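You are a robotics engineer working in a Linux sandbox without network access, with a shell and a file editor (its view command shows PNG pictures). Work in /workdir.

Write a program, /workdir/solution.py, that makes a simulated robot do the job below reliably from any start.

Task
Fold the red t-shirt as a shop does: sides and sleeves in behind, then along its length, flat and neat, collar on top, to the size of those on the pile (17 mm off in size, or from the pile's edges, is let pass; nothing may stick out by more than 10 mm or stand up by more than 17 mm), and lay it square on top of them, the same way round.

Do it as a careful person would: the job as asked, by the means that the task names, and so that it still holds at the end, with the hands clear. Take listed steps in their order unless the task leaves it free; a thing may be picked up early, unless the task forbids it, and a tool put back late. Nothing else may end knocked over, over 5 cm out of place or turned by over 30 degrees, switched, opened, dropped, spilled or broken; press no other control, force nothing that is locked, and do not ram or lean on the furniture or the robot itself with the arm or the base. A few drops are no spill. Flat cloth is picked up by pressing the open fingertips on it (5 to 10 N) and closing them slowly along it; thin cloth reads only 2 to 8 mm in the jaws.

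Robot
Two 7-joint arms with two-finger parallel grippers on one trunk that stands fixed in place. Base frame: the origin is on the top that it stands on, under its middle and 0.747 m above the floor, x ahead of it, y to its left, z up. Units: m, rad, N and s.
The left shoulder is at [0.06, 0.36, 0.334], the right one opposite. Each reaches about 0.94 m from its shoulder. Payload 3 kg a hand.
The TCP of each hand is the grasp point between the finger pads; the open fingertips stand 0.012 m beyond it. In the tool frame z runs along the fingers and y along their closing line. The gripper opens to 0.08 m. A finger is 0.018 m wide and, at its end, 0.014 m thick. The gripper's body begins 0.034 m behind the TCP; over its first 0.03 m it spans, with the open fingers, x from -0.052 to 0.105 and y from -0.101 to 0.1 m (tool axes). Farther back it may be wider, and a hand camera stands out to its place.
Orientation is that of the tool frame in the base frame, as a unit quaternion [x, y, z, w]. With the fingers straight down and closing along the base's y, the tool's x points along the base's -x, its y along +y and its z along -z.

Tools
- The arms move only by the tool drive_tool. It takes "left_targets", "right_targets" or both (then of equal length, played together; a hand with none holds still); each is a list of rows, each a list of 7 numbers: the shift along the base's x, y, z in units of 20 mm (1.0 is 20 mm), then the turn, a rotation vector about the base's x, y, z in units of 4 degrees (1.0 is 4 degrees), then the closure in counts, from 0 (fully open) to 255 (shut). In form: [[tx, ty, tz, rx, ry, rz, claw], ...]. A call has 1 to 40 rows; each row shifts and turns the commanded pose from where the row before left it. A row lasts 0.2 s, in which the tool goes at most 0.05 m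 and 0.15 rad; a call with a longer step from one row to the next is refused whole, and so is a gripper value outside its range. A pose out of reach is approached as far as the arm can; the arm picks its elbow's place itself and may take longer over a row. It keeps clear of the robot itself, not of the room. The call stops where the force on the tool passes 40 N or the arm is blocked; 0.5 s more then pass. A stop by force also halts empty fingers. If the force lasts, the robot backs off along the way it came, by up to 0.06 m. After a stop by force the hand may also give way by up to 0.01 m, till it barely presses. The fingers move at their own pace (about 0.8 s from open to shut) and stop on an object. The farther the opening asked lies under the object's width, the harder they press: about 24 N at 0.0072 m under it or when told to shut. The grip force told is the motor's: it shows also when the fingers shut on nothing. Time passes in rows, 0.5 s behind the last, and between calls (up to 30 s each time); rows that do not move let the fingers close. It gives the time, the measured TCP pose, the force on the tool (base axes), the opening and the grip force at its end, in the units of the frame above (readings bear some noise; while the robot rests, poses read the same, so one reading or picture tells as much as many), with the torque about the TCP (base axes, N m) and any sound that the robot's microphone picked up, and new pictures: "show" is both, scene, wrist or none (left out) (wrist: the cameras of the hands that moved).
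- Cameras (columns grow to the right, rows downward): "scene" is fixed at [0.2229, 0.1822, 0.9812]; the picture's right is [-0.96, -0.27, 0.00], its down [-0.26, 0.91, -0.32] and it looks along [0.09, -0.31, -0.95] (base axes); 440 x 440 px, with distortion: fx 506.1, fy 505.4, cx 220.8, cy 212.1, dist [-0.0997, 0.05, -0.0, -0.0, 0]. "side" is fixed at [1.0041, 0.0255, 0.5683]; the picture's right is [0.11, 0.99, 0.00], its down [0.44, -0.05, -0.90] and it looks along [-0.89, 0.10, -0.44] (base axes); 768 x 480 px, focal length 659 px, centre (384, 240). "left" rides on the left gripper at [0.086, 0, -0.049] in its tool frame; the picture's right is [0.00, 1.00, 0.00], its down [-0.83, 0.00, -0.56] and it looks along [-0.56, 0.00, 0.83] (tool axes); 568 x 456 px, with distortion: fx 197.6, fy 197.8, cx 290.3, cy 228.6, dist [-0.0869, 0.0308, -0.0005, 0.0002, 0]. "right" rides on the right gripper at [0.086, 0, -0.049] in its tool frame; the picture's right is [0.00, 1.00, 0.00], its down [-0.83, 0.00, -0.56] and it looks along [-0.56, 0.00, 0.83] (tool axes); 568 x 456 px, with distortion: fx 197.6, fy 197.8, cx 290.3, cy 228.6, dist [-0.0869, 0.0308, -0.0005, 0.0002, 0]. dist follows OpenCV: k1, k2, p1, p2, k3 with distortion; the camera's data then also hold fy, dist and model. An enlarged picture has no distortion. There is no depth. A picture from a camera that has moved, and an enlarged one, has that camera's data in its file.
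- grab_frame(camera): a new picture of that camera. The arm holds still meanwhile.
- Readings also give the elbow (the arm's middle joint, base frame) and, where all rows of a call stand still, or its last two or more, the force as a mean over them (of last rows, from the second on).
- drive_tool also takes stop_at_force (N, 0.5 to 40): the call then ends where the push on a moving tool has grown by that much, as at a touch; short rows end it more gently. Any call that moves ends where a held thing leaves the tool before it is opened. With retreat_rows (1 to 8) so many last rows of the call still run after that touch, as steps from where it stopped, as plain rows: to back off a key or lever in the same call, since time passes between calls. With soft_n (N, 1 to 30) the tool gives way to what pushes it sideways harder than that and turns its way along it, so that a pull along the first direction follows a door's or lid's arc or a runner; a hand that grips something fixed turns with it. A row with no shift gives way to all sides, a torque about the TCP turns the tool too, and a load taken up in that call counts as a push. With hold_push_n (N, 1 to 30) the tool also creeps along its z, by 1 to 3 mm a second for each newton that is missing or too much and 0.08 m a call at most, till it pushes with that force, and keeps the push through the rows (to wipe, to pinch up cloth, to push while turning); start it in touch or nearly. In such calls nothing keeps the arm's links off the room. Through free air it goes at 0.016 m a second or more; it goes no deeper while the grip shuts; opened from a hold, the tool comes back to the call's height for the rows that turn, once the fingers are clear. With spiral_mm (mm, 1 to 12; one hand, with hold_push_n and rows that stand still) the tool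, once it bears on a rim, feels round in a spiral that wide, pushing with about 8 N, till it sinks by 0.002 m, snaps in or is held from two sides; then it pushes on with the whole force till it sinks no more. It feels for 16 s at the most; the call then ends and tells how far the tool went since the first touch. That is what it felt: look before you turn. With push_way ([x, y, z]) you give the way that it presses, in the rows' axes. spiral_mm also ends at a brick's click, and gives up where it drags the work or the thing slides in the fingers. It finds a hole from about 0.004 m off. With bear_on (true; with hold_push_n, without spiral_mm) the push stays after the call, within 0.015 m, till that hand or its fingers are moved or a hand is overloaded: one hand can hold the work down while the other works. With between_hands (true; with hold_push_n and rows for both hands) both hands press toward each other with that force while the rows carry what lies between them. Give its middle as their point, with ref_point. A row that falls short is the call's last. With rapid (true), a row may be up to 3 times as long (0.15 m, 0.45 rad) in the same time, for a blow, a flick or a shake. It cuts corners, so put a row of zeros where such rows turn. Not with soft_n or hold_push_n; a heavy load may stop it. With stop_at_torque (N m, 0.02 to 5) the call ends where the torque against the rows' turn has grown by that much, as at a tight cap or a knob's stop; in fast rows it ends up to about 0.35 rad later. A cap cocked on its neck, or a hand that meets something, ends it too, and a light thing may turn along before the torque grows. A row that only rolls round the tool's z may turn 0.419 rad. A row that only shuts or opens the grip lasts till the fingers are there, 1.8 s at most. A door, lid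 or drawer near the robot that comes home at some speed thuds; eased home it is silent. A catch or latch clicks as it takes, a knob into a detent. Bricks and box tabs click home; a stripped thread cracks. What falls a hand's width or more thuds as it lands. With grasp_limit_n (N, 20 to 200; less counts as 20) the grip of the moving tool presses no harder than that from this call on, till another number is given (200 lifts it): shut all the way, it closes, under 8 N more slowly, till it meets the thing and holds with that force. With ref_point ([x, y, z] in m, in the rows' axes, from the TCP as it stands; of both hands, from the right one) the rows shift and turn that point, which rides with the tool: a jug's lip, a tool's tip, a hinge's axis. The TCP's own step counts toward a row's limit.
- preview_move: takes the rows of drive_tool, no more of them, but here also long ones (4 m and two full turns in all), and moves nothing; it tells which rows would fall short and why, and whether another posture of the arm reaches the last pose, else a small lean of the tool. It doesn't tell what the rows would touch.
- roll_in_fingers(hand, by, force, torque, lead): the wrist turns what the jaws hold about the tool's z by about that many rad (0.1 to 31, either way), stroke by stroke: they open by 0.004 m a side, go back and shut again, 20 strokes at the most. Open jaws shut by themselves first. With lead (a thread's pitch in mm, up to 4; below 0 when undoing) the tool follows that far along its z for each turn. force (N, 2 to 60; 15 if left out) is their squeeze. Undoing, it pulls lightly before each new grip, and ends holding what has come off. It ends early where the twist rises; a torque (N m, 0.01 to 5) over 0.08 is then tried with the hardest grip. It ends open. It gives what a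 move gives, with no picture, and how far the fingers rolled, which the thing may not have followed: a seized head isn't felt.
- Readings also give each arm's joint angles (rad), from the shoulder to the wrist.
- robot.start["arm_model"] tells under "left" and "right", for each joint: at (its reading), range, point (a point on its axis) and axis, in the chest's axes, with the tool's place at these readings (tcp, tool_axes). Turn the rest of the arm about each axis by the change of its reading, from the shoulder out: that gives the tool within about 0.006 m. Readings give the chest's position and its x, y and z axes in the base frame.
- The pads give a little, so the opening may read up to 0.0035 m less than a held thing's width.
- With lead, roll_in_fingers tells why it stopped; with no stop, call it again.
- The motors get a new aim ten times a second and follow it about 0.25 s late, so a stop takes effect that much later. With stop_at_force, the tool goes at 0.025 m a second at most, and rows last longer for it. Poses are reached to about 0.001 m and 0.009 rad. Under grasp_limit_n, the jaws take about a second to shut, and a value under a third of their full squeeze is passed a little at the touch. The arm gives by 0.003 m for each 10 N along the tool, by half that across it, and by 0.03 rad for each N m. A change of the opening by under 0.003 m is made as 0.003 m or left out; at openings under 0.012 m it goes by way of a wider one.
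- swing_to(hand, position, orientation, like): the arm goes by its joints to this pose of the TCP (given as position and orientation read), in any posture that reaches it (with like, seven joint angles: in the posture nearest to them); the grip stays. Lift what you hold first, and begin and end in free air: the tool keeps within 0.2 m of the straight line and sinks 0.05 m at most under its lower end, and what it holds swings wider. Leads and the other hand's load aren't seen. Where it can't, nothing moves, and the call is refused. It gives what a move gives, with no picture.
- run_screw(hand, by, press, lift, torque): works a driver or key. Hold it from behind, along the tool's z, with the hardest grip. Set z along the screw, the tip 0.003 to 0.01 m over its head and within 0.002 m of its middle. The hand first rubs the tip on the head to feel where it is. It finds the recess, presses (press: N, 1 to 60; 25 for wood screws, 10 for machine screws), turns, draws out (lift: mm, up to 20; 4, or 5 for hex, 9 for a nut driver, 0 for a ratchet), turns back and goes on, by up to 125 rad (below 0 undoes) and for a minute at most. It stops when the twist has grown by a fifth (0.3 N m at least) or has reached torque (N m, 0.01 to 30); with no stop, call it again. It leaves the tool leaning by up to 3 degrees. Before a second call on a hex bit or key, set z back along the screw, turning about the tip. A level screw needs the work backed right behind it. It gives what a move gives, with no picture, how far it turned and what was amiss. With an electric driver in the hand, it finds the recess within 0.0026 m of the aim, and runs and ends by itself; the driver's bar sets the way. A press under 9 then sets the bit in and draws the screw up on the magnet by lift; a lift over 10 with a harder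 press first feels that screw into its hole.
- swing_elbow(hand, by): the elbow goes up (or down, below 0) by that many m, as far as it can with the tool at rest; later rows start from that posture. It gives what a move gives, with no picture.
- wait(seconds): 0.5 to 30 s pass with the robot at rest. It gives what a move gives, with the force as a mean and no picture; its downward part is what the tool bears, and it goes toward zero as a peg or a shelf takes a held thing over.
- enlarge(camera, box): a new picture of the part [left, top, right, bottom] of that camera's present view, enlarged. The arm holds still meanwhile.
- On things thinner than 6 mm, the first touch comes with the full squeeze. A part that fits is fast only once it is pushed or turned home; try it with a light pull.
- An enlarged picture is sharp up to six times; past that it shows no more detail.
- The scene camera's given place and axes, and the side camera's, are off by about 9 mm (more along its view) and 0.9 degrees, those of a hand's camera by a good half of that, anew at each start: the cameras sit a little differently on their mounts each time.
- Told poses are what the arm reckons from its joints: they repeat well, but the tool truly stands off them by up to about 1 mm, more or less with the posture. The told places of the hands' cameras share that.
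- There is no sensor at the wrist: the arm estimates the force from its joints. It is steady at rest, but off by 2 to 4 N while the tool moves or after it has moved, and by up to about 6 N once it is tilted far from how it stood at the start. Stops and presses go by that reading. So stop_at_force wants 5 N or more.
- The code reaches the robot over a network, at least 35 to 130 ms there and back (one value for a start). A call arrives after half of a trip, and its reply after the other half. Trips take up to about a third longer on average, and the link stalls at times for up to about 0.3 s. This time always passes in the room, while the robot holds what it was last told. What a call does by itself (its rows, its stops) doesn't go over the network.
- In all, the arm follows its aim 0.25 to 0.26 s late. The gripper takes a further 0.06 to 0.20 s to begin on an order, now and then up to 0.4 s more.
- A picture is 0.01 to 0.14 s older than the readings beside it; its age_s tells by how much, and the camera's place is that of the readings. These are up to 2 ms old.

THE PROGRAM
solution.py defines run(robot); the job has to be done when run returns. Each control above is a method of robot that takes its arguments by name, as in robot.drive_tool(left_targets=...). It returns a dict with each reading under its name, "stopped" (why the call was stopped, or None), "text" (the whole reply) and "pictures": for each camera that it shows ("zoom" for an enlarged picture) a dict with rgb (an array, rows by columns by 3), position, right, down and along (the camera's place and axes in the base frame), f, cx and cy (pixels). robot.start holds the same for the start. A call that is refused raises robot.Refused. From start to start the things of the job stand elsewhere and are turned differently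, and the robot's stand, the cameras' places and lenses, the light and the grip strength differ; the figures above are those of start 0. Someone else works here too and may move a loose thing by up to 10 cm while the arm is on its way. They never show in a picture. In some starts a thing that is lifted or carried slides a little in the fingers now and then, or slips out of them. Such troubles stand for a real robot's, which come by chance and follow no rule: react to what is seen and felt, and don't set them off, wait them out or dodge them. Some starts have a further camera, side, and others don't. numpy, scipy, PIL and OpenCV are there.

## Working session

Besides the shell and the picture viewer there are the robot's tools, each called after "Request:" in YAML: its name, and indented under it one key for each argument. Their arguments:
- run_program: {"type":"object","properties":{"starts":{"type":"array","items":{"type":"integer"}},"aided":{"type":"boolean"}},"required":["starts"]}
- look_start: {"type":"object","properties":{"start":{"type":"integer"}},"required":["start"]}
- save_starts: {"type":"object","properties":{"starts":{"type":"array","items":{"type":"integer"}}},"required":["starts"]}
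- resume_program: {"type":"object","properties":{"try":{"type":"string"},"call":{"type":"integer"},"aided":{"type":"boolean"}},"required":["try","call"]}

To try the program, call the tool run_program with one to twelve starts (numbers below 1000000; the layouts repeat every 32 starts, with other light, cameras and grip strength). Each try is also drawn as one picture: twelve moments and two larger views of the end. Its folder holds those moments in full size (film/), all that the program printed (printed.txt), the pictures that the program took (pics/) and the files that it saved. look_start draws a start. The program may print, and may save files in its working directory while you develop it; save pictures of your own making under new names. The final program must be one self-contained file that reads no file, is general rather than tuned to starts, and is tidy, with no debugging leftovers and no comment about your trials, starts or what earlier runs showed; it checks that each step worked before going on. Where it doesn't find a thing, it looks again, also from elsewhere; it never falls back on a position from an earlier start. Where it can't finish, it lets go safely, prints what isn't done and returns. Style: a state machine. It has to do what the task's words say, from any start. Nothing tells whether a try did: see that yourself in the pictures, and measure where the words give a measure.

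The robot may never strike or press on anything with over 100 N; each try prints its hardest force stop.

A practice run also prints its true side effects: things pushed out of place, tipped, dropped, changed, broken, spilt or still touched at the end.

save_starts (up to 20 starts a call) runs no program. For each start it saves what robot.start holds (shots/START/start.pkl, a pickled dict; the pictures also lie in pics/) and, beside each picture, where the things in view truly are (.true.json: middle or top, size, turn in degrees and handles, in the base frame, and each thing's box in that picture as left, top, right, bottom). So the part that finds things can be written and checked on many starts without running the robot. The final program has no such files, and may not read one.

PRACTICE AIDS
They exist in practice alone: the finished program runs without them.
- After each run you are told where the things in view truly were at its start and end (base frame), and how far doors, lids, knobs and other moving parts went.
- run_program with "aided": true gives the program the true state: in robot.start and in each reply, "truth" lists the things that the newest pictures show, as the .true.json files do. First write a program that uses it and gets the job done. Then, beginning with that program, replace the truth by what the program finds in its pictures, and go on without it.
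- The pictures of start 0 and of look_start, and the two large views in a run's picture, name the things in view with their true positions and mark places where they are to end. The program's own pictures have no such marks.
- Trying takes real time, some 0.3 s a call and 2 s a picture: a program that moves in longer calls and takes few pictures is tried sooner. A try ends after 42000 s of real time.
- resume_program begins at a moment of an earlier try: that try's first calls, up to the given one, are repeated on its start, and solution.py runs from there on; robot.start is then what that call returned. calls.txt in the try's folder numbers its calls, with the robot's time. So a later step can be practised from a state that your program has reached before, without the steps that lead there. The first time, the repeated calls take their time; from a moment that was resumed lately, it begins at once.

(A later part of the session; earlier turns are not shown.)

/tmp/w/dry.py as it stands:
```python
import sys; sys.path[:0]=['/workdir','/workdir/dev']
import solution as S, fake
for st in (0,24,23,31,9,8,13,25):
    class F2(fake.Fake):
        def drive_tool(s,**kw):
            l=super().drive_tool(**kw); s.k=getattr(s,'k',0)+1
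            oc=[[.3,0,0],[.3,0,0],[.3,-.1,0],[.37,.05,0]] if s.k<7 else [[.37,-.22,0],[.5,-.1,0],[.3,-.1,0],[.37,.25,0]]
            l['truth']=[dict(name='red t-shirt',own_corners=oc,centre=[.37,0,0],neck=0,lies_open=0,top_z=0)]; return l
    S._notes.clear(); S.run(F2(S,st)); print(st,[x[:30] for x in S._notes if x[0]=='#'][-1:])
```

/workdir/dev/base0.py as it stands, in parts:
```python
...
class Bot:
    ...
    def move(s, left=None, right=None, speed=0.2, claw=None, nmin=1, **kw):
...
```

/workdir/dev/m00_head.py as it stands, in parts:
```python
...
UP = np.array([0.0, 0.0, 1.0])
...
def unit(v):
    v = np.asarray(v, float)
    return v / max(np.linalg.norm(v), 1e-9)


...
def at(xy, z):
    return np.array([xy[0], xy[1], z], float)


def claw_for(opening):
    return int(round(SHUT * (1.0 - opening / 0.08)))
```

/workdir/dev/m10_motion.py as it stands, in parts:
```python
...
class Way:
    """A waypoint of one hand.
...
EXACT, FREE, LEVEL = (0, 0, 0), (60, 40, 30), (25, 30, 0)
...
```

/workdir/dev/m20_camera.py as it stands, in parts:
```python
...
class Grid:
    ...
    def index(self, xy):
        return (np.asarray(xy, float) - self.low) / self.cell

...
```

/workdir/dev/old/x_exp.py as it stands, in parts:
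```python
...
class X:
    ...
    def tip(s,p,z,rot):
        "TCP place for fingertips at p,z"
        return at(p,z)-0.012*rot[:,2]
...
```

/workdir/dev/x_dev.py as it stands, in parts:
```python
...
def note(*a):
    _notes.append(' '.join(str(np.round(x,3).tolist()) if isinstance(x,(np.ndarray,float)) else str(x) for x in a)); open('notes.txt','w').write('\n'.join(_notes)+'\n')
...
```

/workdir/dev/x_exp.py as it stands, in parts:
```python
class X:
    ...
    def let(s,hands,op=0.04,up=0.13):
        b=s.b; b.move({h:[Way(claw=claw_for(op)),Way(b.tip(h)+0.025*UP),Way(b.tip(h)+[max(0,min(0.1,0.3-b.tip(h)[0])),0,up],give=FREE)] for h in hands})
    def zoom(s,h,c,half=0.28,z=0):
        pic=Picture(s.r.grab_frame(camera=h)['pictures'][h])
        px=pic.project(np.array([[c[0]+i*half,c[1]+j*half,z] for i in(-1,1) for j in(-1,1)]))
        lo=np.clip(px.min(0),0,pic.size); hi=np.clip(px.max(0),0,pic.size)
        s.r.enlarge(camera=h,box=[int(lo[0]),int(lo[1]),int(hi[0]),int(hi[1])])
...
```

```bash
cd /workdir/dev; cat m00_head.py m10_motion.py
```

```text
import itertools
import math

import cv2
import numpy as np
from scipy import ndimage, optimize
from scipy.spatial.transform import Rotation

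HANDS = ("left", "right")
OTHER = {"left": "right", "right": "left"}
SIDE = {"left": 1.0, "right": -1.0}
UP = np.array([0.0, 0.0, 1.0])
SHUT = 255


class Trouble(Exception):
    """A step did not work out; the message says what is amiss."""


class NoWay(Trouble):
    """A planned move is out of reach or not clear."""


def unit(v):
    v = np.asarray(v, float)
    return v / max(np.linalg.norm(v), 1e-9)


def norm(v):
    return float(np.linalg.norm(v))


def perp(v):
    return np.array([-v[1], v[0]])


def heading(v):
    return math.degrees(math.atan2(v[1], v[0]))


def direction(degrees):
    return np.array([math.cos(math.radians(degrees)), math.sin(math.radians(degrees))])


def wrap(degrees):
    return (degrees + 180.0) % 360.0 - 180.0


def at(xy, z):
    return np.array([xy[0], xy[1], z], float)


def claw_for(opening):
    return int(round(SHUT * (1.0 - opening / 0.08)))



# ----------------------------------------------------------------------------------------------
# Arms: kinematics, clearance and motion
#
# A pose is six numbers: the place of the fingertips, then yaw, pitch and roll in degrees. With all
# angles zero the fingers point down and close along y, and the camera is on the side of the robot.
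# Pitch tips the wrist away from the camera, roll tips it along the closing line.
# ----------------------------------------------------------------------------------------------

FINGER_END = 0.012
FINGERS_DOWN = np.diag([-1.0, 1.0, -1.0])
# Balls round the wrist, gripper, camera and fingers, in the tool frame: x, y, z, radius.
HAND_BALLS = np.array([
    [0, 0, -0.235, 0.055], [0, 0, -0.185, 0.055], [0, 0, -0.13, 0.062],
    [0, 0.07, -0.068, 0.038], [0, -0.07, -0.068, 0.038], [0, 0.025, -0.068, 0.038],
    [0, -0.025, -0.068, 0.038], [-0.032, 0, -0.066, 0.026], [0.05, 0, -0.08, 0.025],
    [0.086, 0, -0.058, 0.025], [0, 0.03, -0.015, 0.024], [0, -0.03, -0.015, 0.024]])
# The lowest corners of the gripper's body and camera, in the tool frame.
HAND_CORNERS = np.array([[x, side * y, -0.034] for side in (1, -1)
                         for x, y in ((-0.052, 0.02), (-0.025, 0.1), (0.025, 0.1), (0.105, 0.025))])
LINK_RADII = np.array([0.085, 0.075, 0.07, 0.07, 0.07, 0.068, 0.068, 0.068, 0.065] + [0.052] * 6)
BALL_RADII = np.concatenate([LINK_RADII, HAND_BALLS[:, 3]])
BALL_LINKS = [0, 0, 0, 0, 1, 1, 2, 2, 3] + [4] * 6 + [6] * len(HAND_BALLS)
COLUMN, MOVING, HAND = slice(0, 4), slice(4, None), slice(len(LINK_RADII), None)
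# The camera mast on the robot's stand, as balls: x, y, z, radius.
MAST_BALLS = np.array([[0, 0, 0.03, 0.06], [0.03, 0, 0.09, 0.04]]
                      + [[-0.02 - 0.1 * z, 0, z, 0.04] for z in np.arange(0.12, 0.95, 0.07)])


def rotation(poses):
    """Orientation matrices of poses."""
    angles = np.asarray(poses)[..., 3:] * [1, 1, -1]
    matrices = Rotation.from_euler("ZYX", angles.reshape(-1, 3), degrees=True).as_matrix() @ FINGERS_DOWN
    return matrices.reshape(angles.shape[:-1] + (3, 3))


def ball_gap(a, radii_a, b, radii_b):
    """Least gap between two sets of balls; leading axes are kept."""
    square = (a * a).sum(-1)[..., :, None] + (b * b).sum(-1)[..., None, :] - 2 * a @ np.swapaxes(b, -1, -2)
    return (np.sqrt(np.maximum(square, 0)) - radii_a[:, None] - radii_b).min(axis=(-1, -2))


class Arm:
    """Kinematics of one arm, from the model that the robot tells. Works on many postures at once."""

    def __init__(self, model, chest):
        self.zero = np.array(model["at"])
        self.limits = np.array(model["range"])
        self.limits[[3, 5], 0] = 0.75, 0.05  # a stretched elbow or wrist counts as a joint's end
        points, axes = np.array(model["point"]) + chest, np.array([unit(a) for a in model["axis"]])
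        self.foot, self.sense = points[0, :2], np.sign(axes[0, 2])
        self.joints = np.stack([np.c_[points, np.ones(7)], np.c_[axes, np.zeros(7)]], -1)
        self.twists = np.zeros((7, 4, 4))
        self.twists[:, :3, :3] = np.cross(np.eye(3), axes[:, None])
        self.twists[:, :3, 3] = np.cross(points, axes)
        self.squares = self.twists @ self.twists
        self.tool = np.eye(4)
        self.tool[:3, :3] = Rotation.from_matrix(np.array(model["tool_axes"]).T).as_matrix()
        self.tool[:3, 3] = np.array(model["tcp"]) + chest
        shoulder, elbow, wrist = points[1], points[3], points[4]
        fore = axes[4] * np.sign(axes[4] @ (wrist - elbow))
        balls = [at(shoulder, 0.08), at(shoulder, 0.2), shoulder + 0.055 * axes[1], shoulder - 0.055 * axes[1],
                 (shoulder + points[2]) / 2, 0.8 * points[2] + 0.2 * shoulder,
                 elbow + 0.045 * axes[3], elbow - 0.045 * axes[3], wrist - 0.27 * fore]
        balls += [wrist - back * fore + side * wide * axes[5]
                  for back, wide in ((0.17, 0.05), (0.085, 0.065), (0.0, 0.065)) for side in (1, -1)]
        balls += list(self.tool[:3, 3] + HAND_BALLS[:, :3] @ self.tool[:3, :3].T)
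        self.ball_points = np.c_[balls, np.ones(len(balls))][..., None]

    def frames(self, q):
        turned = (q - self.zero)[..., None, None]
        frames = np.eye(4) + np.sin(turned) * self.twists + (1 - np.cos(turned)) * self.squares
        for i in range(1, 7):
            frames[..., i, :, :] = frames[..., i - 1, :, :] @ frames[..., i, :, :]
        return frames

    def balls(self, q):
        return (self.frames(q)[..., BALL_LINKS, :3, :] @ self.ball_points)[..., 0]

    def slack(self, q):
        """How far each joint is from its nearer end."""
        return np.minimum(q - self.limits[:, 0], self.limits[:, 1] - q)

    def follow(self, q, paths, rounds):
        """Joint angles along paths of poses, reached by the least joint motion as the robot does it."""
        rots = rotation(paths)
        places = paths[..., :3] - FINGER_END * rots[..., 2]
        q = np.tile(q, (len(paths), 1))
        joints, misses = np.empty(paths.shape[:2] + (7,)), np.empty(paths.shape[:2])
        for step in range(paths.shape[1]):
            for _ in range(rounds):
                frames = self.frames(q)
                tool = frames[:, 6] @ self.tool
                spin = rots[:, step] @ np.swapaxes(tool[:, :3, :3], 1, 2)
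                error = np.concatenate([places[:, step] - tool[:, :3, 3],
                                        (spin[:, [2, 0, 1], [1, 2, 0]] - spin[:, [1, 2, 0], [2, 0, 1]]) / 2], 1)
                lines = frames[:, :, :3] @ self.joints
                lever, axes = tool[:, None, :3, 3] - lines[..., 0], lines[..., 1]
                jacobian = np.concatenate([axes[..., [1, 2, 0]] * lever[..., [2, 0, 1]]
                                           - axes[..., [2, 0, 1]] * lever[..., [1, 2, 0]], axes], 2)
                pull = np.linalg.solve(np.swapaxes(jacobian, 1, 2) @ jacobian + 1e-4 * np.eye(6), error[..., None])
                q = q + np.clip((jacobian @ pull)[..., 0], -0.6, 0.6)
            joints[:, step], misses[:, step] = q, np.linalg.norm(error, axis=1)
        return joints, misses

    def posture(self, pose, swivel=0.0):
        """Easy joint angles for a pose, with the elbow swung aside by about so many rad."""
        bearing = heading(pose[:2] - self.foot)
        roll = self.limits[6].mean() + math.radians(
            wrap(self.sense * (bearing - pose[3]) - math.degrees(self.limits[6].mean())))
        seed = np.array([self.sense * math.radians(bearing) - 0.9 * swivel, 0.3, swivel, 2.2, 0.0, 1.0, roll])
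        return self.follow(seed, pose[None, None], 12)[0][0, 0]


class Way:
    """A waypoint of one hand.

    Without a place the hand stays where it is. Without a yaw it keeps the one it has, plus spin.
    give tells by how many degrees yaw, pitch and roll may depart from these wishes at little cost;
    with give=None the whole orientation stays as it was, but for spin.
    """

    def __init__(self, tip=None, yaw=None, pitch=0.0, roll=0.0, give=None, spin=0.0, claw=None, rows=1, speed=0.24):
        self.tip, self.yaw, self.pitch, self.roll, self.give = tip, yaw, pitch, roll, give
        self.spin, self.claw, self.rows, self.speed = spin, claw, rows, speed


EXACT, FREE, LEVEL = (0, 0, 0), (60, 40, 30), (25, 30, 0)
# First guesses of the search for orientations: shares of the give in yaw, pitch and roll of both hands.
SCATTER = np.random.default_rng(0).normal(0.0, 0.5, (48, 6))


class Stance:
    """What a hand is told, and the joint angles that go with it."""

    def __init__(self, pose, claw, q):
        self.pose, self.claw, self.q = pose, claw, q


class Plan:
    """The chosen one of several moves: its number, cost and waypoints, and the stances at the first of them."""

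    def __init__(self, index, cost, ways, first):
        self.index, self.cost, self.ways, self.first = index, cost, ways, first


class Body:
    """Moves the hands along waypoints, choosing their orientations so that the arms reach and keep clear."""

    def __init__(self, robot):
        self.robot = robot
        chest = np.array(robot.start["chest position"])
        self.arms = {h: Arm(robot.start["arm_model"][h], chest) for h in HANDS}
        self.walls = [(np.array([-1.0, 0.0]), 0.2)]
        self.table = 0.0
        self.pile = None
        self.last = robot.start
        self.now = {h: Stance(np.zeros(6), 0 if self.opening(h) > 0.02 else SHUT, None) for h in HANDS}
        self.take_reading(robot.start, HANDS)

    def opening(self, hand):
        return self.last[hand + "_opening"]

    def tip(self, hand):
        """The measured place of the fingertips."""
        along = Rotation.from_quat(self.last[hand + "_orientation"]).apply(UP)
        return np.array(self.last[hand + "_position"]) + FINGER_END * along

    def take_reading(self, reply, reset=()):
        self.last = reply
        for hand, old in self.now.items():
            pose = old.pose
            if hand in reset:
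                matrix = Rotation.from_quat(reply[hand + "_orientation"]).as_matrix() @ FINGERS_DOWN
                yaw, pitch, roll = Rotation.from_matrix(matrix).as_euler("ZYX", degrees=True)
                pose = np.r_[self.tip(hand), pose[3] + wrap(yaw - pose[3]), pitch, -roll]
            self.now[hand] = Stance(pose, old.claw, np.array(reply[hand + "_joint angles"]))

    def room(self, balls):
        """The gaps from an arm's balls to the walls, to the mast and from its hand to its own column."""
        moving, radii = balls[..., MOVING, :], BALL_RADII[MOVING]
        gaps = [(far - moving[..., :2] @ normal - radii).min(-1) for normal, far in self.walls]
        gaps.append(ball_gap(moving, radii, MAST_BALLS[:, :3], MAST_BALLS[:, 3]))
        gaps.append(ball_gap(balls[..., HAND, :], BALL_RADII[HAND], balls[..., COLUMN, :], BALL_RADII[COLUMN]))
        return np.stack(gaps, -1)

    def margins(self, paths, start, rounds):
        """Follows paths on the model. Gives the joint angles and, for each step, what is left to each limit."""
        joints, balls, left = {}, {}, {}
        for hand, arm in self.arms.items():
            if hand not in paths:
                balls[hand] = arm.balls(start[hand].q)
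                continue
            q, misses = arm.follow(start[hand].q, paths[hand], rounds)
            joints[hand], balls[hand] = q, arm.balls(q)
            corners = paths[hand][..., None, :3] + (HAND_CORNERS - FINGER_END * UP) @ np.swapaxes(
                rotation(paths[hand]), -1, -2)
            floor = corners[..., 2] - np.minimum(self.table, paths[hand][..., 2:3])
            if self.pile is not None:
                floor = np.minimum(floor, self.pile.distance(corners))
            left.update({(hand, "reach"): arm.slack(q), (hand, "aim"): -misses[..., None],
                         (hand, "room"): self.room(balls[hand]), (hand, "floor"): floor})
        left["other", "room"] = ball_gap(balls["left"], BALL_RADII, balls["right"], BALL_RADII)[..., None]
        return joints, left

    def keys(self, hand, pose, ways):
        """The wished poses from this one on, and for each open choice how it changes them."""
        poses, choices = [pose], []
        for i, way in enumerate(ways, 1):
            pose = pose.copy()
            pose[:3] = pose[:3] if way.tip is None else way.tip
            pose[3] = (pose[3] if way.yaw is None else way.yaw) + way.spin
            if way.give is not None:
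                outward = pose[:2] - self.arms[hand].foot
                lean = np.interp(norm(outward), [0.15, 0.22, 0.32, 0.45], [40, 28, 14, 0])
                easy = lean * direction(heading(outward) - pose[3]) * (np.array(way.give[1:]) >= 20)
                pose[4:] = easy + [way.pitch, way.roll]
                for column, give in enumerate(way.give, 3):
                    if give:
                        effect = np.zeros((len(ways) + 1, 6))
                        for j in range(i, len(ways) + 1):
                            later = ways[j - 1]
                            if j > i and (later.yaw is not None if column == 3 else later.give is not None):
                                break
                            effect[j, column] = give
                        choices.append((column - 3, effect))
            poses.append(pose)
        return np.array(poses), choices

    @staticmethod
    def blend(counts):
        """The matrix that spreads key poses evenly over so many steps each."""
        marks = np.concatenate([i + np.arange(1, n + 1) / n for i, n in enumerate(counts)])
        return np.maximum(0, 1 - np.abs(marks[:, None] - np.arange(len(counts) + 1)))

    @staticmethod
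    def evened(ways):
        length = max(len(w) for w in ways.values())
        return {h: list(w) + [Way()] * (length - len(w)) for h, w in ways.items()}

    def arrange(self, ways, start=None, rounds=7):
        """Settles the open orientations. Gives the cost and waypoints with nothing left open."""
        start, ways = start or self.now, self.evened(ways)
        keys, effects = {}, []
        for hand in ways:
            keys[hand], choices = self.keys(hand, start[hand].pose, ways[hand])
            effects += [(hand, *choice) for choice in choices]
        count = len(effects)
        basis = {h: np.array([e * (owner == h) for owner, _, e in effects]).reshape(count, *keys[h].shape) for h in ways}
        steps = np.max([np.maximum(np.linalg.norm(np.diff(k[:, :3], axis=0), axis=1) / 0.07,
                                   np.abs(np.diff(k[:, 3:], axis=0)).max(axis=1) / 25) for k in keys.values()], axis=0)
        opened = np.any([[bool(w.give and any(w.give)) for w in ways[h]] for h in ways], axis=0)
        blend = self.blend(np.maximum(np.ceil(steps), 1 + opened).astype(int))
        wanted = {"reach": (0.18, 0.06), "aim": (-0.02, 0.01), "room": (0.035, 0.012), "floor": (0.014, 0.005)}

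        def strains(x):
            paths = {h: blend @ (keys[h] + np.tensordot(x, basis[h], 1)) for h in ways}
            joints, left = self.margins(paths, start, 2)
            parts = [np.maximum(0, wanted[kind][0] - value) / wanted[kind][1] for (_, kind), value in left.items()]
            for hand, q in joints.items():
                parts += [np.diff(q, axis=1) / 1.2, q[:, -1:, 2] / 1.5]
            return np.concatenate([x] + [p.reshape(len(x), -1) for p in parts], axis=1)

        x = np.zeros(count)
        cost = float((strains(x[None]) ** 2).sum())
        if cost > 12 and count:
            groups = [3 * HANDS.index(hand) + column for hand, column, _ in effects]
            trials = np.vstack([x, SCATTER[:, groups]])
            costs = (strains(trials) ** 2).sum(axis=1)
            x, cost = trials[costs.argmin()], float(costs.min())
        for _ in range(rounds if count and cost > 1 else 0):
            probe = strains(x + np.vstack([np.zeros(count), 0.02 * np.eye(count)]))
            slope = (probe[1:] - probe[0]) / 0.02
            trials = np.array([x - np.linalg.solve(slope @ slope.T + damping * np.eye(count), slope @ probe[0])
                               for damping in (0.0, 1.0, 4.0, 16.0, 64.0, 256.0, 2000.0, 20000.0)])
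            costs = (strains(trials) ** 2).sum(axis=1)
            gain = cost - costs.min()
            if gain > 0:
                x, cost = trials[costs.argmin()], float(costs.min())
            if gain < 0.05 + 0.01 * cost:
                break
        settled = {}
        for hand in ways:
            poses = (keys[hand] + np.tensordot(x, basis[hand], 1))[1:]
            settled[hand] = [Way(p[:3], *p[3:], EXACT, claw=w.claw, rows=w.rows, speed=w.speed)
                             for p, w in zip(poses, ways[hand])]
        return cost, settled

    def rows(self, ways, start=None, strict=False):
        """One stance for each row of the move, checked on the model. Raises NoWay.

        Unless strict, a limit that is passed already at the start may stay so.
        """
        start, ways = start or self.now, self.evened(ways)
        keys = {h: self.keys(h, start[h].pose, w)[0] for h, w in ways.items()}
        counts = np.max([[max(way.rows, norm(step[:3]) / (0.2 * way.speed), norm(step[3:]) / 8.0) - 1e-6
                          for way, step in zip(ways[h], np.diff(keys[h], axis=0))] for h in ways], axis=0)
        counts = np.ceil(counts).astype(int)
        paths = {h: np.vstack([k[:1], self.blend(counts) @ k])[None] for h, k in keys.items()}
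        joints, left = self.margins(paths, start, 3)
        least = {"reach": (0.03, 0.01), "aim": (-0.006, 0.0), "room": (0.008, 0.002), "floor": (0.002, 0.002)}
        for (hand, kind), value in left.items():
            bound, play = least[kind]
            short = (value[0] < (bound if strict else np.minimum(bound, value[0, 0] - play))).any(axis=1)
            if short.any():
                place = paths.get(hand, next(iter(paths.values())))[0, short.argmax(), :3]
                raise NoWay(f"not enough {kind} for the {hand} arm near {np.round(place, 2)}")
        stances = {}
        for hand in ways:
            claw, claws = start[hand].claw, []
            for way, n in zip(ways[hand], counts):
                claw = claw if way.claw is None else way.claw
                claws += [claw] * n
            stances[hand] = [Stance(*s) for s in zip(paths[hand][0, 1:], claws, joints[hand][0, 1:])]
        return stances

    def foresee(self, ways, start=None):
        """The stances of both hands after these waypoints. Raises NoWay."""
        start = start or self.now
        stances = self.rows(ways, start)
        return {h: stances[h][-1] if h in stances else start[h] for h in HANDS}

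    def plan(self, options, enough=10.0):
        """The easiest of several moves that begin with the hands empty, from any posture. Raises NoWay."""
        best, why = None, NoWay("there is no move to choose from")
        for swivel in (0.0, 0.5, -0.5):
            for index, ways in enumerate(options):
                start = dict(self.now)
                for hand, (first, *_) in ways.items():
                    pose = self.keys(hand, start[hand].pose, [first])[0][1]
                    start[hand] = Stance(pose, start[hand].claw, self.arms[hand].posture(pose, swivel))
                cost, settled = self.arrange(ways, start)
                if best is None or cost < best.cost:
                    try:
                        start = self.foresee({h: w[:1] for h, w in settled.items()}, start)
                        self.rows(settled, start, strict=True)
                    except NoWay as refusal:
                        why = refusal
                        continue
                    best = Plan(index, cost, settled, {h: start[h] for h in ways})
                    if cost < enough:
                        return best
            if best is not None and best.cost < 3 * enough:
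                break
        if best is None:
            raise why
        return best

    def swing_room(self, hand, q, others):
        """The least clearance while one arm swings by its joints to these angles."""
        arm, other = self.arms[hand], OTHER[hand]
        balls = arm.balls(np.linspace(self.now[hand].q, q, 14)[1:])
        gaps = [self.room(balls).min(), (balls[:, HAND, 2] - BALL_RADII[HAND]).min() - self.table - 0.05,
                ball_gap(balls, BALL_RADII, self.arms[other].balls(others[other].q), BALL_RADII).min()]
        return min(gaps)

    def begin(self, plan):
        """Takes the hands to a plan's first waypoints: straight where that leaves the arms at ease, else by swings."""
        for hand, stance in plan.first.items():
            self.now[hand].pose[3] += 360 * round((stance.pose[3] - self.now[hand].pose[3]) / 360)
        try:
            self.rows(plan.ways)
            if self.arrange(plan.ways)[0] < 1.3 * plan.cost + 8:
                return self.move({h: w[:1] for h, w in plan.ways.items()})
        except NoWay:
            pass

        def least_room(order):
            stances = dict(self.now)
            gaps = []
            for hand in order:
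                gaps.append(self.swing_room(hand, plan.first[hand].q, stances))
                stances[hand] = plan.first[hand]
            return min(gaps)

        order = max(itertools.permutations(plan.first), key=least_room)
        if least_room(order) < 0.003:
            raise NoWay("the arms have no room to swing")
        for hand in order:
            pose, matrix = plan.first[hand].pose, rotation(plan.first[hand].pose)
            try:
                reply = self.robot.swing_to(hand=hand, position=(pose[:3] - FINGER_END * matrix[:, 2]).tolist(),
                                            orientation=Rotation.from_matrix(matrix).as_quat().tolist(),
                                            like=plan.first[hand].q.tolist())
            except self.robot.Refused as refusal:
                raise NoWay(f"the {hand} arm can't swing there") from refusal
            self.now[hand].pose = pose.copy()
            self.take_reading(reply, (hand,))
            if reply["stopped"]:
                return reply["stopped"]
        return None

    def move(self, ways, **options):
        """Drives the hands along the waypoints. Gives the reason where the move was stopped, else None."""
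        if any(w.give and any(w.give) for hand in ways for w in ways[hand]):
            ways = self.arrange(ways)[1]
        stances = self.rows(ways)
        length = len(next(iter(stances.values())))
        for first in range(0, length, 40):
            call = {k: v for k, v in options.items() if k != "show" or first + 40 >= length}
            for hand in ways:
                part = [self.now[hand]] + stances[hand][first:first + 40]
                poses = np.array([s.pose for s in part])
                rots = rotation(poses)
                shifts = np.diff(poses[:, :3] - FINGER_END * rots[..., 2], axis=0)
                spins = Rotation.from_matrix(rots[1:] @ np.swapaxes(rots[:-1], 1, 2)).as_rotvec()
                if np.linalg.norm(shifts, axis=1).max() > 0.0499 or np.linalg.norm(spins, axis=1).max() > 0.149:
                    call["rapid"] = True
                call[hand + "_targets"] = [[*map(float, shift / 0.02), *map(float, np.degrees(spin) / 4), int(s.claw)]
                                           for shift, spin, s in zip(shifts, spins, part[1:])]
                self.now[hand] = part[-1]
            reply = self.robot.drive_tool(**call)
            unsure = reply["stopped"] or "hold_push_n" in options or "out of reach" in reply["text"]
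            self.take_reading(reply, tuple(ways) if unsure else ())
            if reply["stopped"]:
                return reply["stopped"]
        return None

    def wait(self, seconds):
        self.take_reading(self.robot.wait(seconds=seconds))
```

```bash
cd /workdir/dev; cat m20_camera.py x_dev.py x_exp.py e19.py mk.sh dry.py show.sh
```

```text
# ----------------------------------------------------------------------------------------------
# Pictures
# ----------------------------------------------------------------------------------------------

class Picture:
    """A picture with the data of its camera."""

    def __init__(self, data):
        self.rgb = np.ascontiguousarray(data["rgb"], np.uint8)
        self.position = np.array(data["position"], float)
        self.axes = np.array([data["right"], data["down"], data["along"]], float)
        self.focal = np.array([data["f"], data.get("fy", data["f"])], float)
        self.centre = np.array([data["cx"], data["cy"]], float)
        self.dist = np.array(data.get("dist", np.zeros(5)), float)
        self.size = np.array(self.rgb.shape[1::-1])

    def project(self, points):
        local = (np.asarray(points, float) - self.position) @ self.axes.T
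        depth = np.maximum(local[..., 2], 1e-3)
        x, y = local[..., 0] / depth, local[..., 1] / depth
        k1, k2, p1, p2, k3 = self.dist
        r2 = x * x + y * y
        gain = 1 + r2 * (k1 + r2 * (k2 + r2 * k3))
        bent = np.stack([x * gain + 2 * p1 * x * y + p2 * (r2 + 2 * x * x),
                         y * gain + p1 * (r2 + 2 * y * y) + 2 * p2 * x * y], -1)
        return np.where(((local[..., 2] > 0.01) & (r2 < 6))[..., None], bent * self.focal + self.centre, -1e4)

    def on_plane(self, points, height):
        """Where the lines of sight through these points meet the level plane at that height."""
        rays = np.asarray(points, float) - self.position
        return self.position[:2] + rays[..., :2] * ((height - self.position[2]) / rays[..., 2:3])


class Grid:
    """Square cells on a level plane; rows run along the base's x and columns along its y."""

    def __init__(self, low, high, cell):
        self.low, self.cell = np.array(low, float), cell
        self.shape = tuple(int(round(n)) for n in (np.array(high) - self.low) / cell)
        self.xy = self.low + np.moveaxis(np.indices(self.shape), 0, -1) * cell

    def index(self, xy):
        return (np.asarray(xy, float) - self.low) / self.cell

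    def sample(self, layer, xy, outside=0.0):
        where = self.index(xy)
        return ndimage.map_coordinates(layer, [where[..., 0], where[..., 1]], order=1, cval=outside)

    def disc(self, radius):
        n = 2 * max(1, int(round(radius / self.cell))) + 1
        return cv2.getStructuringElement(cv2.MORPH_ELLIPSE, (n, n))

    def flatten(self, picture, height):
        """The picture as it lies on the plane, and which cells it covers."""
        pixels = picture.project(np.dstack([self.xy, np.full(self.shape, height)])).astype(np.float32)
        seen = ((pixels >= 1) & (pixels < picture.size - 2)).all(axis=2)
        return cv2.remap(picture.rgb, pixels[..., 0], pixels[..., 1], cv2.INTER_LINEAR), seen


# ---- development helpers (not part of the final program) ----
import time, pickle
class Spy:
    """logs every call"""
    def __init__(s, robot):
        s._r=robot; s.start=robot.start; s.Refused=robot.Refused; s.n=0; s.t0=time.time(); s.T=None; s.log=[]
        s._see(robot.start)
    def _see(s,r):
        for t in r.get('truth') or []:
            if t['name']=='red t-shirt': s.T=t
    def __getattr__(s,name):
        f=getattr(s._r,name)
        def g(**kw):
            r=f(**kw); s.n+=1; s._see(r)
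            e={k:v for k,v in r.items() if k not in('pictures',)}; e['call']=name; e['n']=s.n; e['kw']=kw; e['wall']=time.time()-s.t0
            s.log.append(e); pickle.dump(s.log,open('log.pkl','wb'))
            for c,p in (r.get('pictures') or {}).items():
                d={k:v for k,v in p.items() if k!='rgb'}; d['jpg']=cv2.imencode('.png',p['rgb'][:,:,::-1])[1]; d['kw']={k:v for k,v in kw.items() if 'targets' not in k}
                pickle.dump(d,open(f'p{s.n:03d}_{c}.pkl','wb'))
            if r.get('stopped') and 'as much as was asked' not in r['stopped']: note('STOP',s.n,r['stopped'])
            for x in r['text'].split('\n'):
                if 'leant' in x or 'out of reach' in x or 'sound' in x: note('TEXT',s.n,x)
            return r
        return g
_notes=[]
def note(*a):
    _notes.append(' '.join(str(np.round(x,3).tolist()) if isinstance(x,(np.ndarray,float)) else str(x) for x in a)); open('notes.txt','w').write('\n'.join(_notes)+'\n')
def rep(b,tag):
    r=b.robot; l=b.last; T=r.T
    note(f'#{r.n}',tag,'t',l['t'],'w',round(time.time()-r.t0),*[f"| {h[0]} {np.round(l[h+'_position'],3).tolist()} F{l[h+'_ft_force']} o{l[h+'_opening']}" for h in HANDS])
    if T: note('     ',T['own_corners'],T['neck'],T['lies_open'],T['top_z'])
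    return T
class X:
    def __init__(s,robot,zt):
        s.r=Spy(robot); s.b=Body(s.r); s.zt=s.b.table=zt
    def touch(s,h,depth=0.04):
        b=s.b; b.move({h:[Way(b.now[h].pose[:3]-depth*UP,speed=0.025)]},stop_at_force=6)
    def shut(s,hands,lift=0.02,**k):
        b=s.b; b.move({h:[Way(b.tip(h)-0.001*UP,claw=SHUT),Way(rows=2),Way(b.tip(h)+lift*UP,rows=2)] for h in hands},**k)
    def pinch(s,spec,then=None,op=0.04,lift=0.02,z=None,give=LEVEL,enough=8,press=0.003):
        "spec: hand -> (place, closing heading); then: ways afterwards. Returns those, settled."
        b=s.b; opts=[]; z=s.zt if z is None else z
        def yaws(h):
            p,c=spec[h]; rad=heading(np.asarray(p)-b.arms[h].foot); y=[rad+wrap(c+k-rad) for k in(90,-90)]
            return sorted(y,key=lambda v:abs(v-rad))
        for ys in itertools.product(*[yaws(h) for h in spec]):
            w={h:[Way(at(spec[h][0],z+0.13),y,give=give,claw=claw_for(op)),Way(at(spec[h][0],z+0.02)),Way(at(spec[h][0],z))] for h,y in zip(spec,ys)}
            for h in then or {}: w[h]=w.get(h,[Way()]*3)+then[h]
            opts.append(w)
        t=time.time(); P=b.plan(opts,enough=enough); w=P.ways; note('plan',P.index,P.cost,time.time()-t,*[np.array([[v.yaw,v.pitch,v.roll] for v in (w[h][0],w[h][-1])]).round() for h in w])
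        b.begin(P)
        def low(h): 
            v=w[h][2]; return v.tip+UP*(0.008*abs(math.sin(math.radians(v.pitch)))-press)
        b.move({h:[Way(w[h][1].tip,claw=claw_for(op)),Way(low(h),rows=3)] for h in spec})
        rep(b,'touch'); b.move({h:[Way(claw=SHUT),Way(rows=2),Way(low(h)+lift*UP,rows=1)] for h in spec},show='wrist'); rep(b,'shut')
        return {h:v[3:] for h,v in w.items()}
    def let(s,hands,op=0.04,up=0.13):
        b=s.b; b.move({h:[Way(claw=claw_for(op)),Way(b.tip(h)+0.025*UP),Way(b.tip(h)+[max(0,min(0.1,0.3-b.tip(h)[0])),0,up],give=FREE)] for h in hands})
    def zoom(s,h,c,half=0.28,z=0):
        pic=Picture(s.r.grab_frame(camera=h)['pictures'][h])
        px=pic.project(np.array([[c[0]+i*half,c[1]+j*half,z] for i in(-1,1) for j in(-1,1)]))
        lo=np.clip(px.min(0),0,pic.size); hi=np.clip(px.max(0),0,pic.size)
        s.r.enlarge(camera=h,box=[int(lo[0]),int(lo[1]),int(hi[0]),int(hi[1])])
    def side(s): s.r.grab_frame(camera='side')
    def park(s,hands,y=0.2):
        s.b.begin(s.b.plan([{h:[Way([0.42,SIDE[h]*y,0.36],0,28,give=EXACT)] for h in hands}]))
    def look(s,c=(0.33,0),half=0.25,tag='look',hands=HANDS):
        s.park(HANDS)
        for h in hands: s.zoom(h,c,half)
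        s.side(); return rep(s.b,tag)
def part(w,a,b=None): return {h:v[a:b] for h,v in w.items()}
def run(robot):
    try: go(robot)
    except Trouble as e: note('TROUBLE',e); print(e)
def carry(x,h,p,ang,close,q,ang2,top,L=0.215,tilt=0):
    b=x.b; zt=x.zt; u=direction(ang2); turn=wrap(ang2-ang)
    ways=[Way(at(p,zt+0.15),give=(5,10,10)),Way(at(p,top+L+0.04),give=(10,20,20)),Way(at(q-(L-0.02)*u,top+L+0.04),spin=turn,give=(5,30,30)),Way(rows=3),
          Way(at(q-(L-0.04)*u,top+L-0.03),give=(5,20,20),speed=0.15),Way(at(q-0.07*u,top+0.09),give=(5,20,20),speed=0.15),Way(at(q,top+0.008),give=(1,10,5),speed=0.12)]
    w=x.pinch({h:(p,ang+close)},{h:ways},op=0.034,lift=0.015,give=(2,20,0))
    b.move(part(w,0,2)); x.side(); b.move(part(w,2,4)); x.side(); b.move(part(w,4,5)); x.side(); b.move(part(w,5)); x.side(); rep(b,'laid')
    x.let([h],op=0.04)
def go(robot):
    x=X(robot,-0.004); b=x.b; zt=x.zt
    P=b.plan([{'right':[Way([0.27,-0.005,0.12],4,give=(5,20,0),claw=0),Way([0.26,-0.005,zt+0.02]),Way([0.15,-0.013,zt+0.018],speed=0.1,give=(5,20,0)),Way([0.13,-0.013,zt+0.04]),Way([0.22,-0.05,0.14],give=FREE)]}])
    b.begin(P); b.move(part(P.ways,1)); x.park(['right'],0.2); x.zoom('right',(0.24,0),0.15); x.side(); rep(b,'swept')
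    u=direction(-19); q=np.array([0.279,0.497])+0.1*u
    carry(x,'left',np.array([0.322,0.002]),4,0,q,-19,0.055)
    b.begin(b.plan([{'left':[Way([0.36,0.48,0.36],0,28,give=EXACT)]}])); x.zoom('left',(0.28,0.5),0.17,0.06); x.side(); rep(b,'end')
cd /workdir/dev; cat m00_head.py m10_motion.py m20_camera.py x_dev.py x_exp.py $1.py > ../solution.py
"""dry.py try call : run solution.py on the fake robot from a logged state"""
import sys,pickle,os,re; sys.path[:0]=['/workdir','/workdir/dev']
import solution as S, fake, numpy as np
t,n=sys.argv[1],int(sys.argv[2]); st=int(t.split('start')[1])
os.chdir('/tmp/w')
F=fake.Fake(S,st%32)
if n:
    L=pickle.load(open(f'/workdir/runs/{t}/log.pkl','rb')); e=[x for x in L if x['n']==n][0] if len(sys.argv)<4 else L[int(sys.argv[3])]
    tr=[x['truth'] for x in L if x['n']<=e['n'] and x.get('truth')][-1]
    F.l={k:v for k,v in e.items()}; F.l['truth']=tr; F.start=dict(F.start,**F.l)
if hasattr(S,'X'): S.X.zoom=lambda *a,**k:None
S.run(F); print('\n'.join(x[:(60 if x[0]=="#" else 300)] for x in S._notes if x[0] in "#Tp"))
#!/bin/sh
# show.sh run x0 x1 y0 y1 z : side pictures above rectified zooms
cd /workdir; R=runs/$1; python3 dev/rect.py ${2:-0.03} ${3:-0.58} ${4:--0.28} ${5:-0.28} ${6:--0.004} 3 $R/p*zoom.pkl; cp v/a.png v/b.png; python3 dev/pk.py 3 500 312 $R/p*side.pkl; python3 -c "
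import cv2,numpy as np
a=cv2.imread('v/a.png');b=cv2.imread('v/b.png');w=max(a.shape[1],b.shape[1]);p=lambda m:np.pad(m,((0,0),(0,w-m.shape[1]),(0,0)));cv2.imwrite('v/a.png',np.vstack([p(a),p(b)]))"
```

```bash
cd /workdir/dev; mkdir -p /tmp/w; cat fake.py dbg.py rect.py pk.py t2.py; ls ../runs/025_start0 ../runs/009_start0 ../shots/0 ../shots/0/* ../start0/pics
```

```text
"""kinematic stand-in for dry runs"""
import pickle, numpy as np, json
from scipy.spatial.transform import Rotation
class Fake:
    class Refused(Exception): pass
    def __init__(s,S,start=0):
        s.S=S; s.start=pickle.load(open(f'/workdir/shots/{start}/start.pkl','rb'))
        s.start['truth']=json.load(open(f'/workdir/shots/{start}/pics/000_scene.true.json'))['things']
        s.l={k:v for k,v in s.start.items() if k not in('pictures','arm_model')}
        s.arms={h:S.Arm(s.start['arm_model'][h],np.array(s.start['chest position'])) for h in S.HANDS}; s.floor=-0.006
    def drive_tool(s,**kw):
        l=dict(s.l); n=0; l['stopped']=None
        for h in s.S.HANDS:
            rows=kw.get(h+'_targets')
            if not rows: continue
            p=np.array(l[h+'_position']); R=Rotation.from_quat(l[h+'_orientation']).as_matrix(); q=np.array(l[h+'_joint angles']); path=[]
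            for r in rows:
                p=p+np.array(r[:3])*0.02; R=Rotation.from_rotvec(np.radians(r[3:6])*4).as_matrix()@R
                if 'stop_at_force' in kw and (p+0.012*R[:,2])[2]<s.floor: p[2]=s.floor-0.012*R[2,2]; l['stopped']='the push grew by as much as was asked'
                e=Rotation.from_matrix(R@s.S.FINGERS_DOWN).as_euler('ZYX',degrees=True); path.append(np.r_[p+0.012*R[:,2],e*[1,1,-1]])
            q=s.arms[h].follow(q,np.array([path]),4)[0][0,-1]
            l[h+'_position']=list(p); l[h+'_orientation']=list(Rotation.from_matrix(R).as_quat()); l[h+'_joint angles']=list(q); l[h+'_opening']=max(0.003,0.08*(1-rows[-1][6]/255)); n=len(rows)
        l['t']=round(l['t']+0.5+0.2*n,1); l['text']=''; s.l=l; return l
    def enlarge(s,**kw): return s.l
    def grab_frame(s,**kw): return s.l
    def wait(s,**kw): return s.l
    def swing_to(s,hand,position,orientation,like):
        l=dict(s.l); R=Rotation.from_quat(orientation).as_matrix(); e=Rotation.from_matrix(R@s.S.FINGERS_DOWN).as_euler('ZYX',degrees=True)
        q=s.arms[hand].follow(np.array(like),np.r_[np.array(position)+0.012*R[:,2],e*[1,1,-1]][None,None],30)[0][0,-1]
        l[hand+'_position']=list(position); l[hand+'_orientation']=list(orientation); l[hand+'_joint angles']=list(q); l['t']+=2.8; l['stopped']=None; s.l=l; return l
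"""dbg.py try n: dry run that prints the plans that are refused"""
import sys,pickle,os; sys.path[:0]=['/workdir','/workdir/dev']
import solution as S, fake, numpy as np, traceback
np.set_printoptions(precision=2,suppress=True,linewidth=170)
os.chdir('/tmp/w'); t,n=sys.argv[1],int(sys.argv[2])
F=fake.Fake(S,int(t.split('start')[1])%32)
L=pickle.load(open(f'/workdir/runs/{t}/log.pkl','rb')); e=[x for x in L if x['n']==n][0]
tr=[x['truth'] for x in L if x['n']<=e['n'] and x.get('truth')][-1]
F.l=dict(e); F.l['truth']=tr; F.start=dict(F.start,**F.l)
S.X.zoom=lambda *a,**k:None
old=S.Body.rows
def rows(s,w,start=None,strict=False):
    try: return old(s,w,start,strict)
    except S.NoWay as e:
        print(e); st=start or s.now; w=s.evened(w)
        keys={h:s.keys(h,st[h].pose,v)[0] for h,v in w.items()}; B=s.blend([6]*len(next(iter(w.values()))))
        j,l=s.margins({h:(B@k)[None] for h,k in keys.items()},st,3)
        for h in w:
            print(h,st[h].q)
            for i in range(len(w[h]))[:int(os.environ.get('N',4))]: print('  ',keys[h][i+1],j[h][0,6*i+5],l[h,'room'][0,6*i:6*i+6].min(0),l['other','room'][0,6*i:6*i+6].min())
        raise
S.Body.rows=rows
mv0=S.Body.move
def mv(s,w,**k):
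    r=mv0(s,w,**k)
    if os.environ.get('V'): print('moved',*[f'{h[0]} {s.now[h].pose} {s.now[h].q}' for h in w])
    return r
S.Body.move=mv
S.run(F)
"""rect.py x0 x1 y0 y1 z cols files: top-down views (x down, y right) with 5 cm ticks and true corners"""
import sys,os,re,pickle; sys.path.insert(0,'/workdir/dev')
exec(open('/workdir/dev/m00_head.py').read()+open('/workdir/dev/m20_camera.py').read())
from pk import loadp
from sheet import sheet
def truth_at(f):
    n=int(re.search(r'p(\d+)_',os.path.basename(f)).group(1)); L=pickle.load(open(os.path.join(os.path.dirname(f),'log.pkl'),'rb')); T={}
    for e in L:
        if e['n']<=n:
            for t in e.get('truth') or []: T[t['name']]=t
    return T
def rect(f,x0,x1,y0,y1,z,px=500):
    cell=max(x1-x0,y1-y0)/px; g=Grid((x0,y0),(x1,y1),cell); im,seen=g.flatten(Picture(loadp(f)),z); im=im[:,:,::-1].copy()
    P=lambda p:tuple(int(round(v)) for v in g.index(p[:2])[::-1])
    for x in np.arange(math.ceil(x0/.05)*.05,x1,.05):
        for y in np.arange(math.ceil(y0/.05)*.05,y1,.05): cv2.circle(im,P([x,y]),1,(255,255,0),-1)
        if round(x*20)%2==0: cv2.putText(im,f'{x:.1f}',(0,P([x,0])[1]+4),0,0.4,(255,0,0),1)
    for y in np.arange(math.ceil(y0/.1)*.1,y1,.1): cv2.putText(im,f'{y:.1f}',(P([0,y])[0]-10,im.shape[0]-3),0,0.4,(255,0,0),1)
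    T=truth_at(f).get('red t-shirt')
    if T:
        for i,p in enumerate(T['own_corners']+[T['neck']]): cv2.circle(im,P(p),4,(0,255,0),1); cv2.putText(im,str(i),P(np.array(p)+0.004),0,0.4,(0,255,0),1)
    cv2.putText(im,f[-27:-4],(30,12),0,0.45,(0,0,0),1)
    return im
if __name__=='__main__':
    a=[float(v) for v in sys.argv[1:6]]; px=int(os.environ.get('PX',500)); ims=[rect(f,*a,px) for f in sys.argv[7:]]
    sheet(ims,int(sys.argv[6]),ims[0].shape[1],ims[0].shape[0])
import sys,pickle,cv2,glob,numpy as np
sys.path.insert(0,'/workdir/dev')
def loadp(f):
    d=pickle.load(open(f,'rb')); d['rgb']=cv2.imdecode(d.pop('jpg'),1)[:,:,::-1].copy(); return d
if __name__=='__main__':
    from sheet import sheet
    ims=[]
    for f in sys.argv[4:]:
        im=loadp(f)['rgb'][:,:,::-1].copy(); cv2.putText(im,f[-30:-4],(4,18),0,0.6,(0,255,255),1); ims.append(im)
    sheet(ims,int(sys.argv[1]),int(sys.argv[2]),int(sys.argv[3]))
import sys,glob,pickle; sys.path.insert(0,'/workdir/dev')
exec(open('/workdir/dev/m00_head.py').read()+open('/workdir/dev/m10_motion.py').read()+open('/workdir/dev/m20_camera.py').read())
from sheet import sheet
def survey(s):
    f=[x for x in glob.glob(f'/workdir/runs/0*_start{s}/survey.pkl')][0]; return pickle.load(open(f,'rb'))
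def find_front_edge(pictures,height):
    grid=Grid((-0.1,-0.75),(0.9,0.75),0.004)
    angles=np.arange(-45,45.1,1.0); fars=np.arange(0.24,0.86,0.004); along=np.arange(-0.42,0.421,0.012)
    slopes=[]
    for pic in pictures:
        rgb,seen=grid.flatten(pic,height)
        tone=cv2.GaussianBlur(np.log(rgb.astype(np.float32)+12),(0,0),1.0)
        seen=cv2.erode(seen.astype(np.uint8),grid.disc(0.012))
        slopes.append((np.gradient(tone,axis=0),np.gradient(tone,axis=1),seen))
    score=np.zeros((len(angles),len(fars)))
    for i,a in enumerate(angles):
        n=direction(a); pts=fars[:,None,None]*n+along[None,:,None]*perp(n)
        idx=np.clip(np.round(grid.index(pts)).astype(int),0,np.array(grid.shape)-1); r,c=idx[...,0],idx[...,1]
        best=np.zeros(r.shape)
        for gx,gy,seen in slopes:
            across=np.linalg.norm(gx[r,c]*n[0]+gy[r,c]*n[1],axis=-1); lengthwise=np.linalg.norm(gy[r,c]*n[0]-gx[r,c]*n[1],axis=-1)
            best=np.maximum(best,(across-2*lengthwise)*seen[r,c])
        score[i]=np.clip(best/0.06,0,1).mean(axis=1)
    profile=score.max(axis=0)
    first=int(np.argmax(profile>0.7*profile.max())); j=first+int(np.argmax(profile[first:first+8]))
    return angles[np.argmax(score[:,j])],fars[j],profile[j],profile[:max(first-8,1)].max()
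if __name__=='__main__':
    ims=[];E={}
    for s in range(32):
        P=survey(s)['pictures']; pics=[Picture(P[h]) for h in HANDS]
        a,d,sc,sc2=find_front_edge(pics,-0.005); E[s]=(a,d); print(s,a,round(d,3),round(sc,2),round(sc2,2),end=' | ')
        g=Grid((-0.15,-0.75),(0.85,0.75),0.006); A,_=g.flatten(pics[0],-0.005); B,_=g.flatten(pics[1],-0.005); A[:,:125]=B[:,:125]; A=A[:,:,::-1].copy()
        n=direction(a); p,q=g.index(d*n+perp(n)*.42),g.index(d*n-perp(n)*.42); cv2.line(A,tuple(int(v) for v in p[::-1]),tuple(int(v) for v in q[::-1]),(0,255,0),1); cv2.putText(A,str(s),(5,160),0,0.6,(255,255,0),2); ims.append(A)
    pickle.dump(E,open('/workdir/dev/edges.pkl','wb')); sheet(ims,6,250,167)
../shots/0/start.pkl

../runs/009_start0:
calls.txt
film.png
log.pkl
notes.txt
p003_left.pkl
p003_scene.pkl
p004_zoom.pkl
p006_left.pkl
p007_left.pkl
p009_left.pkl
p009_scene.pkl
p011_right.pkl
p011_scene.pkl
p012_zoom.pkl
p014_right.pkl
p015_right.pkl
p016_left.pkl
p016_right.pkl
p016_scene.pkl
p017_side.pkl
p018_left.pkl
p018_right.pkl
p018_scene.pkl
p019_side.pkl
printed.txt
solution.py

../runs/025_start0:
calls.txt
film.png
log.pkl
notes.txt
p003_left.pkl
p003_right.pkl
p005_side.pkl
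p006_left.pkl
p006_right.pkl
p009_left.pkl
p010_zoom.pkl
p011_right.pkl
p012_zoom.pkl
p013_side.pkl
printed.txt
solution.py

../shots/0:
pics
start.pkl

../shots/0/pics:
000_left.json
000_left.png
000_left.true.json
000_right.json
000_right.png
000_right.true.json
000_scene.json
000_scene.png
000_scene.true.json
000_side.json
000_side.png
000_side.true.json

../start0/pics:
000_left.json
000_left.png
000_right.json
000_right.png
000_scene.json
000_scene.png
000_side.json
000_side.png
```

View /workdir/start0/pics/000_side.png

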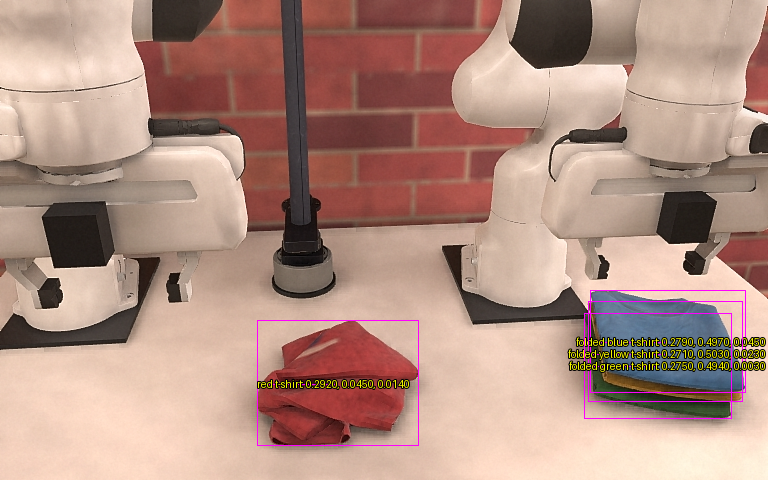

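View /workdir/start0/pics/000_scene.png

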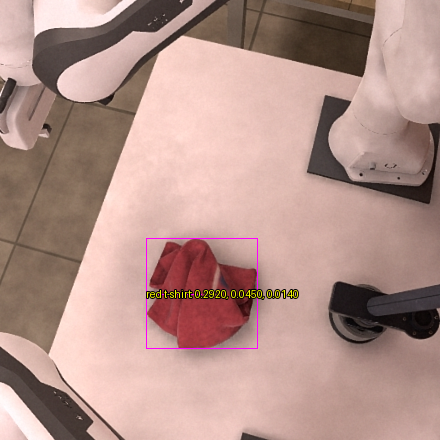

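```bash
cd /workdir; python3 - <<'E'
import re
s=open('dev/x_exp.py').read()
old=s[s.index("    def let(s,hands"):s.index("    def zoom(s")]
new='''    def let(s,hands,op=0.04,up=0.13):
        b=s.b; b.move({h:[Way(claw=claw_for(op)),Way(b.tip(h)+0.025*UP)] for h in hands})
        for out,u in ((0,up),(0.06,up),(0.12,up),(0.06,0.05),(0,0.03)):
            try:
                b.move({h:[Way(b.tip(h)+at(out*unit(b.tip(h)[:2]-b.arms[h].foot),u),give=FREE)] for h in hands}); return
            except NoWay as e: note('let',e)
'''
open('dev/x_exp.py','w').write(s.replace(old,new))
E
sh dev/mk.sh e19; V=1 python3 dev/dbg.py 025_start0 8 | tail -30
```

```text
moved r [ 0.27 -0.01  0.12  4.21 13.73  0.  ] [0.87 0.06 0.11 2.58 0.29 0.68 0.67]
moved r [ 0.22 -0.05  0.14  6.27 12.53  6.58] [ 0.77 -0.13  0.3   2.72  0.21  0.78  0.77]
moved r [ 0.42 -0.2   0.36  0.   28.    0.  ] [ 0.47 -0.18 -0.13  2.14  0.14  1.65  0.32]
not enough aim for the left arm near [0.32 0.   0.19]
left [-0.24 -0.21  0.53  2.13  0.23  1.68  0.23]
   [  0.32   0.     0.13 -86.12   2.72   0.  ] [ 0.08  0.11  0.84  2.55 -0.21  0.56 -0.4 ] [0.13 0.17 0.21] 0.08299634576058379
   [  0.32   0.     0.02 -86.12   2.72   0.  ] [ 0.33  0.47  0.49  2.47 -0.74  0.38 -0.02] [0.22 0.14 0.27] 0.10309686044909894
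   [  0.32   0.    -0.   -86.12   2.72   0.  ] [ 0.38  0.53  0.43  2.44 -0.8   0.35  0.03] [0.26 0.14 0.27] 0.151796615938167
   [  0.32   0.     0.15 -87.01  -5.25   6.2 ] [-0.46  0.04  1.37  2.59  0.21  0.54 -0.79] [0.2  0.15 0.25] 0.10194235775524199
moved l [  0.32   0.    -0.01 -86.12   2.72   0.  ] [ 0.96  0.47 -0.02  2.5  -0.08  0.22 -0.49]
moved l [  0.32   0.     0.01 -86.12   2.72   0.  ] [ 0.95  0.42 -0.02  2.51 -0.07  0.25 -0.49]
moved l [  0.32   0.     0.31 -89.42  -5.19  19.01] [ 0.66 -0.2   0.15  2.31  0.35  1.22 -0.93]
moved l [   0.19    0.53    0.31 -112.57  -26.14   45.38] [ 0.27 -0.67 -0.7   2.62 -0.53  1.99 -2.25]
moved l [   0.21    0.52    0.24 -112.46  -31.59   25.45] [ 0.25 -0.69 -0.91  2.7  -0.46  1.68 -2.3 ]
moved l [   0.37    0.46    0.06 -112.12   -2.54    3.39] [ 0.79  0.11 -1.03  2.87  0.31  0.3  -2.49]
not enough aim for the left arm near [0.37 0.46 0.09]
left [ 0.79  0.11 -1.03  2.87  0.31  0.3  -2.49]
   [   0.37    0.46    0.06 -112.12   -2.54    3.39] [ 0.79  0.11 -1.03  2.87  0.31  0.3  -2.49] [0.2  0.27 0.17] 0.416364208229977
   [   0.37    0.46    0.09 -112.12   -2.54    3.39] [ 0.77 -0.12 -1.18  2.88 -0.33  0.4  -2.05] [0.17 0.27 0.17] 0.4219228884024825
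not enough aim for the left arm near [0.37 0.46 0.09]
```

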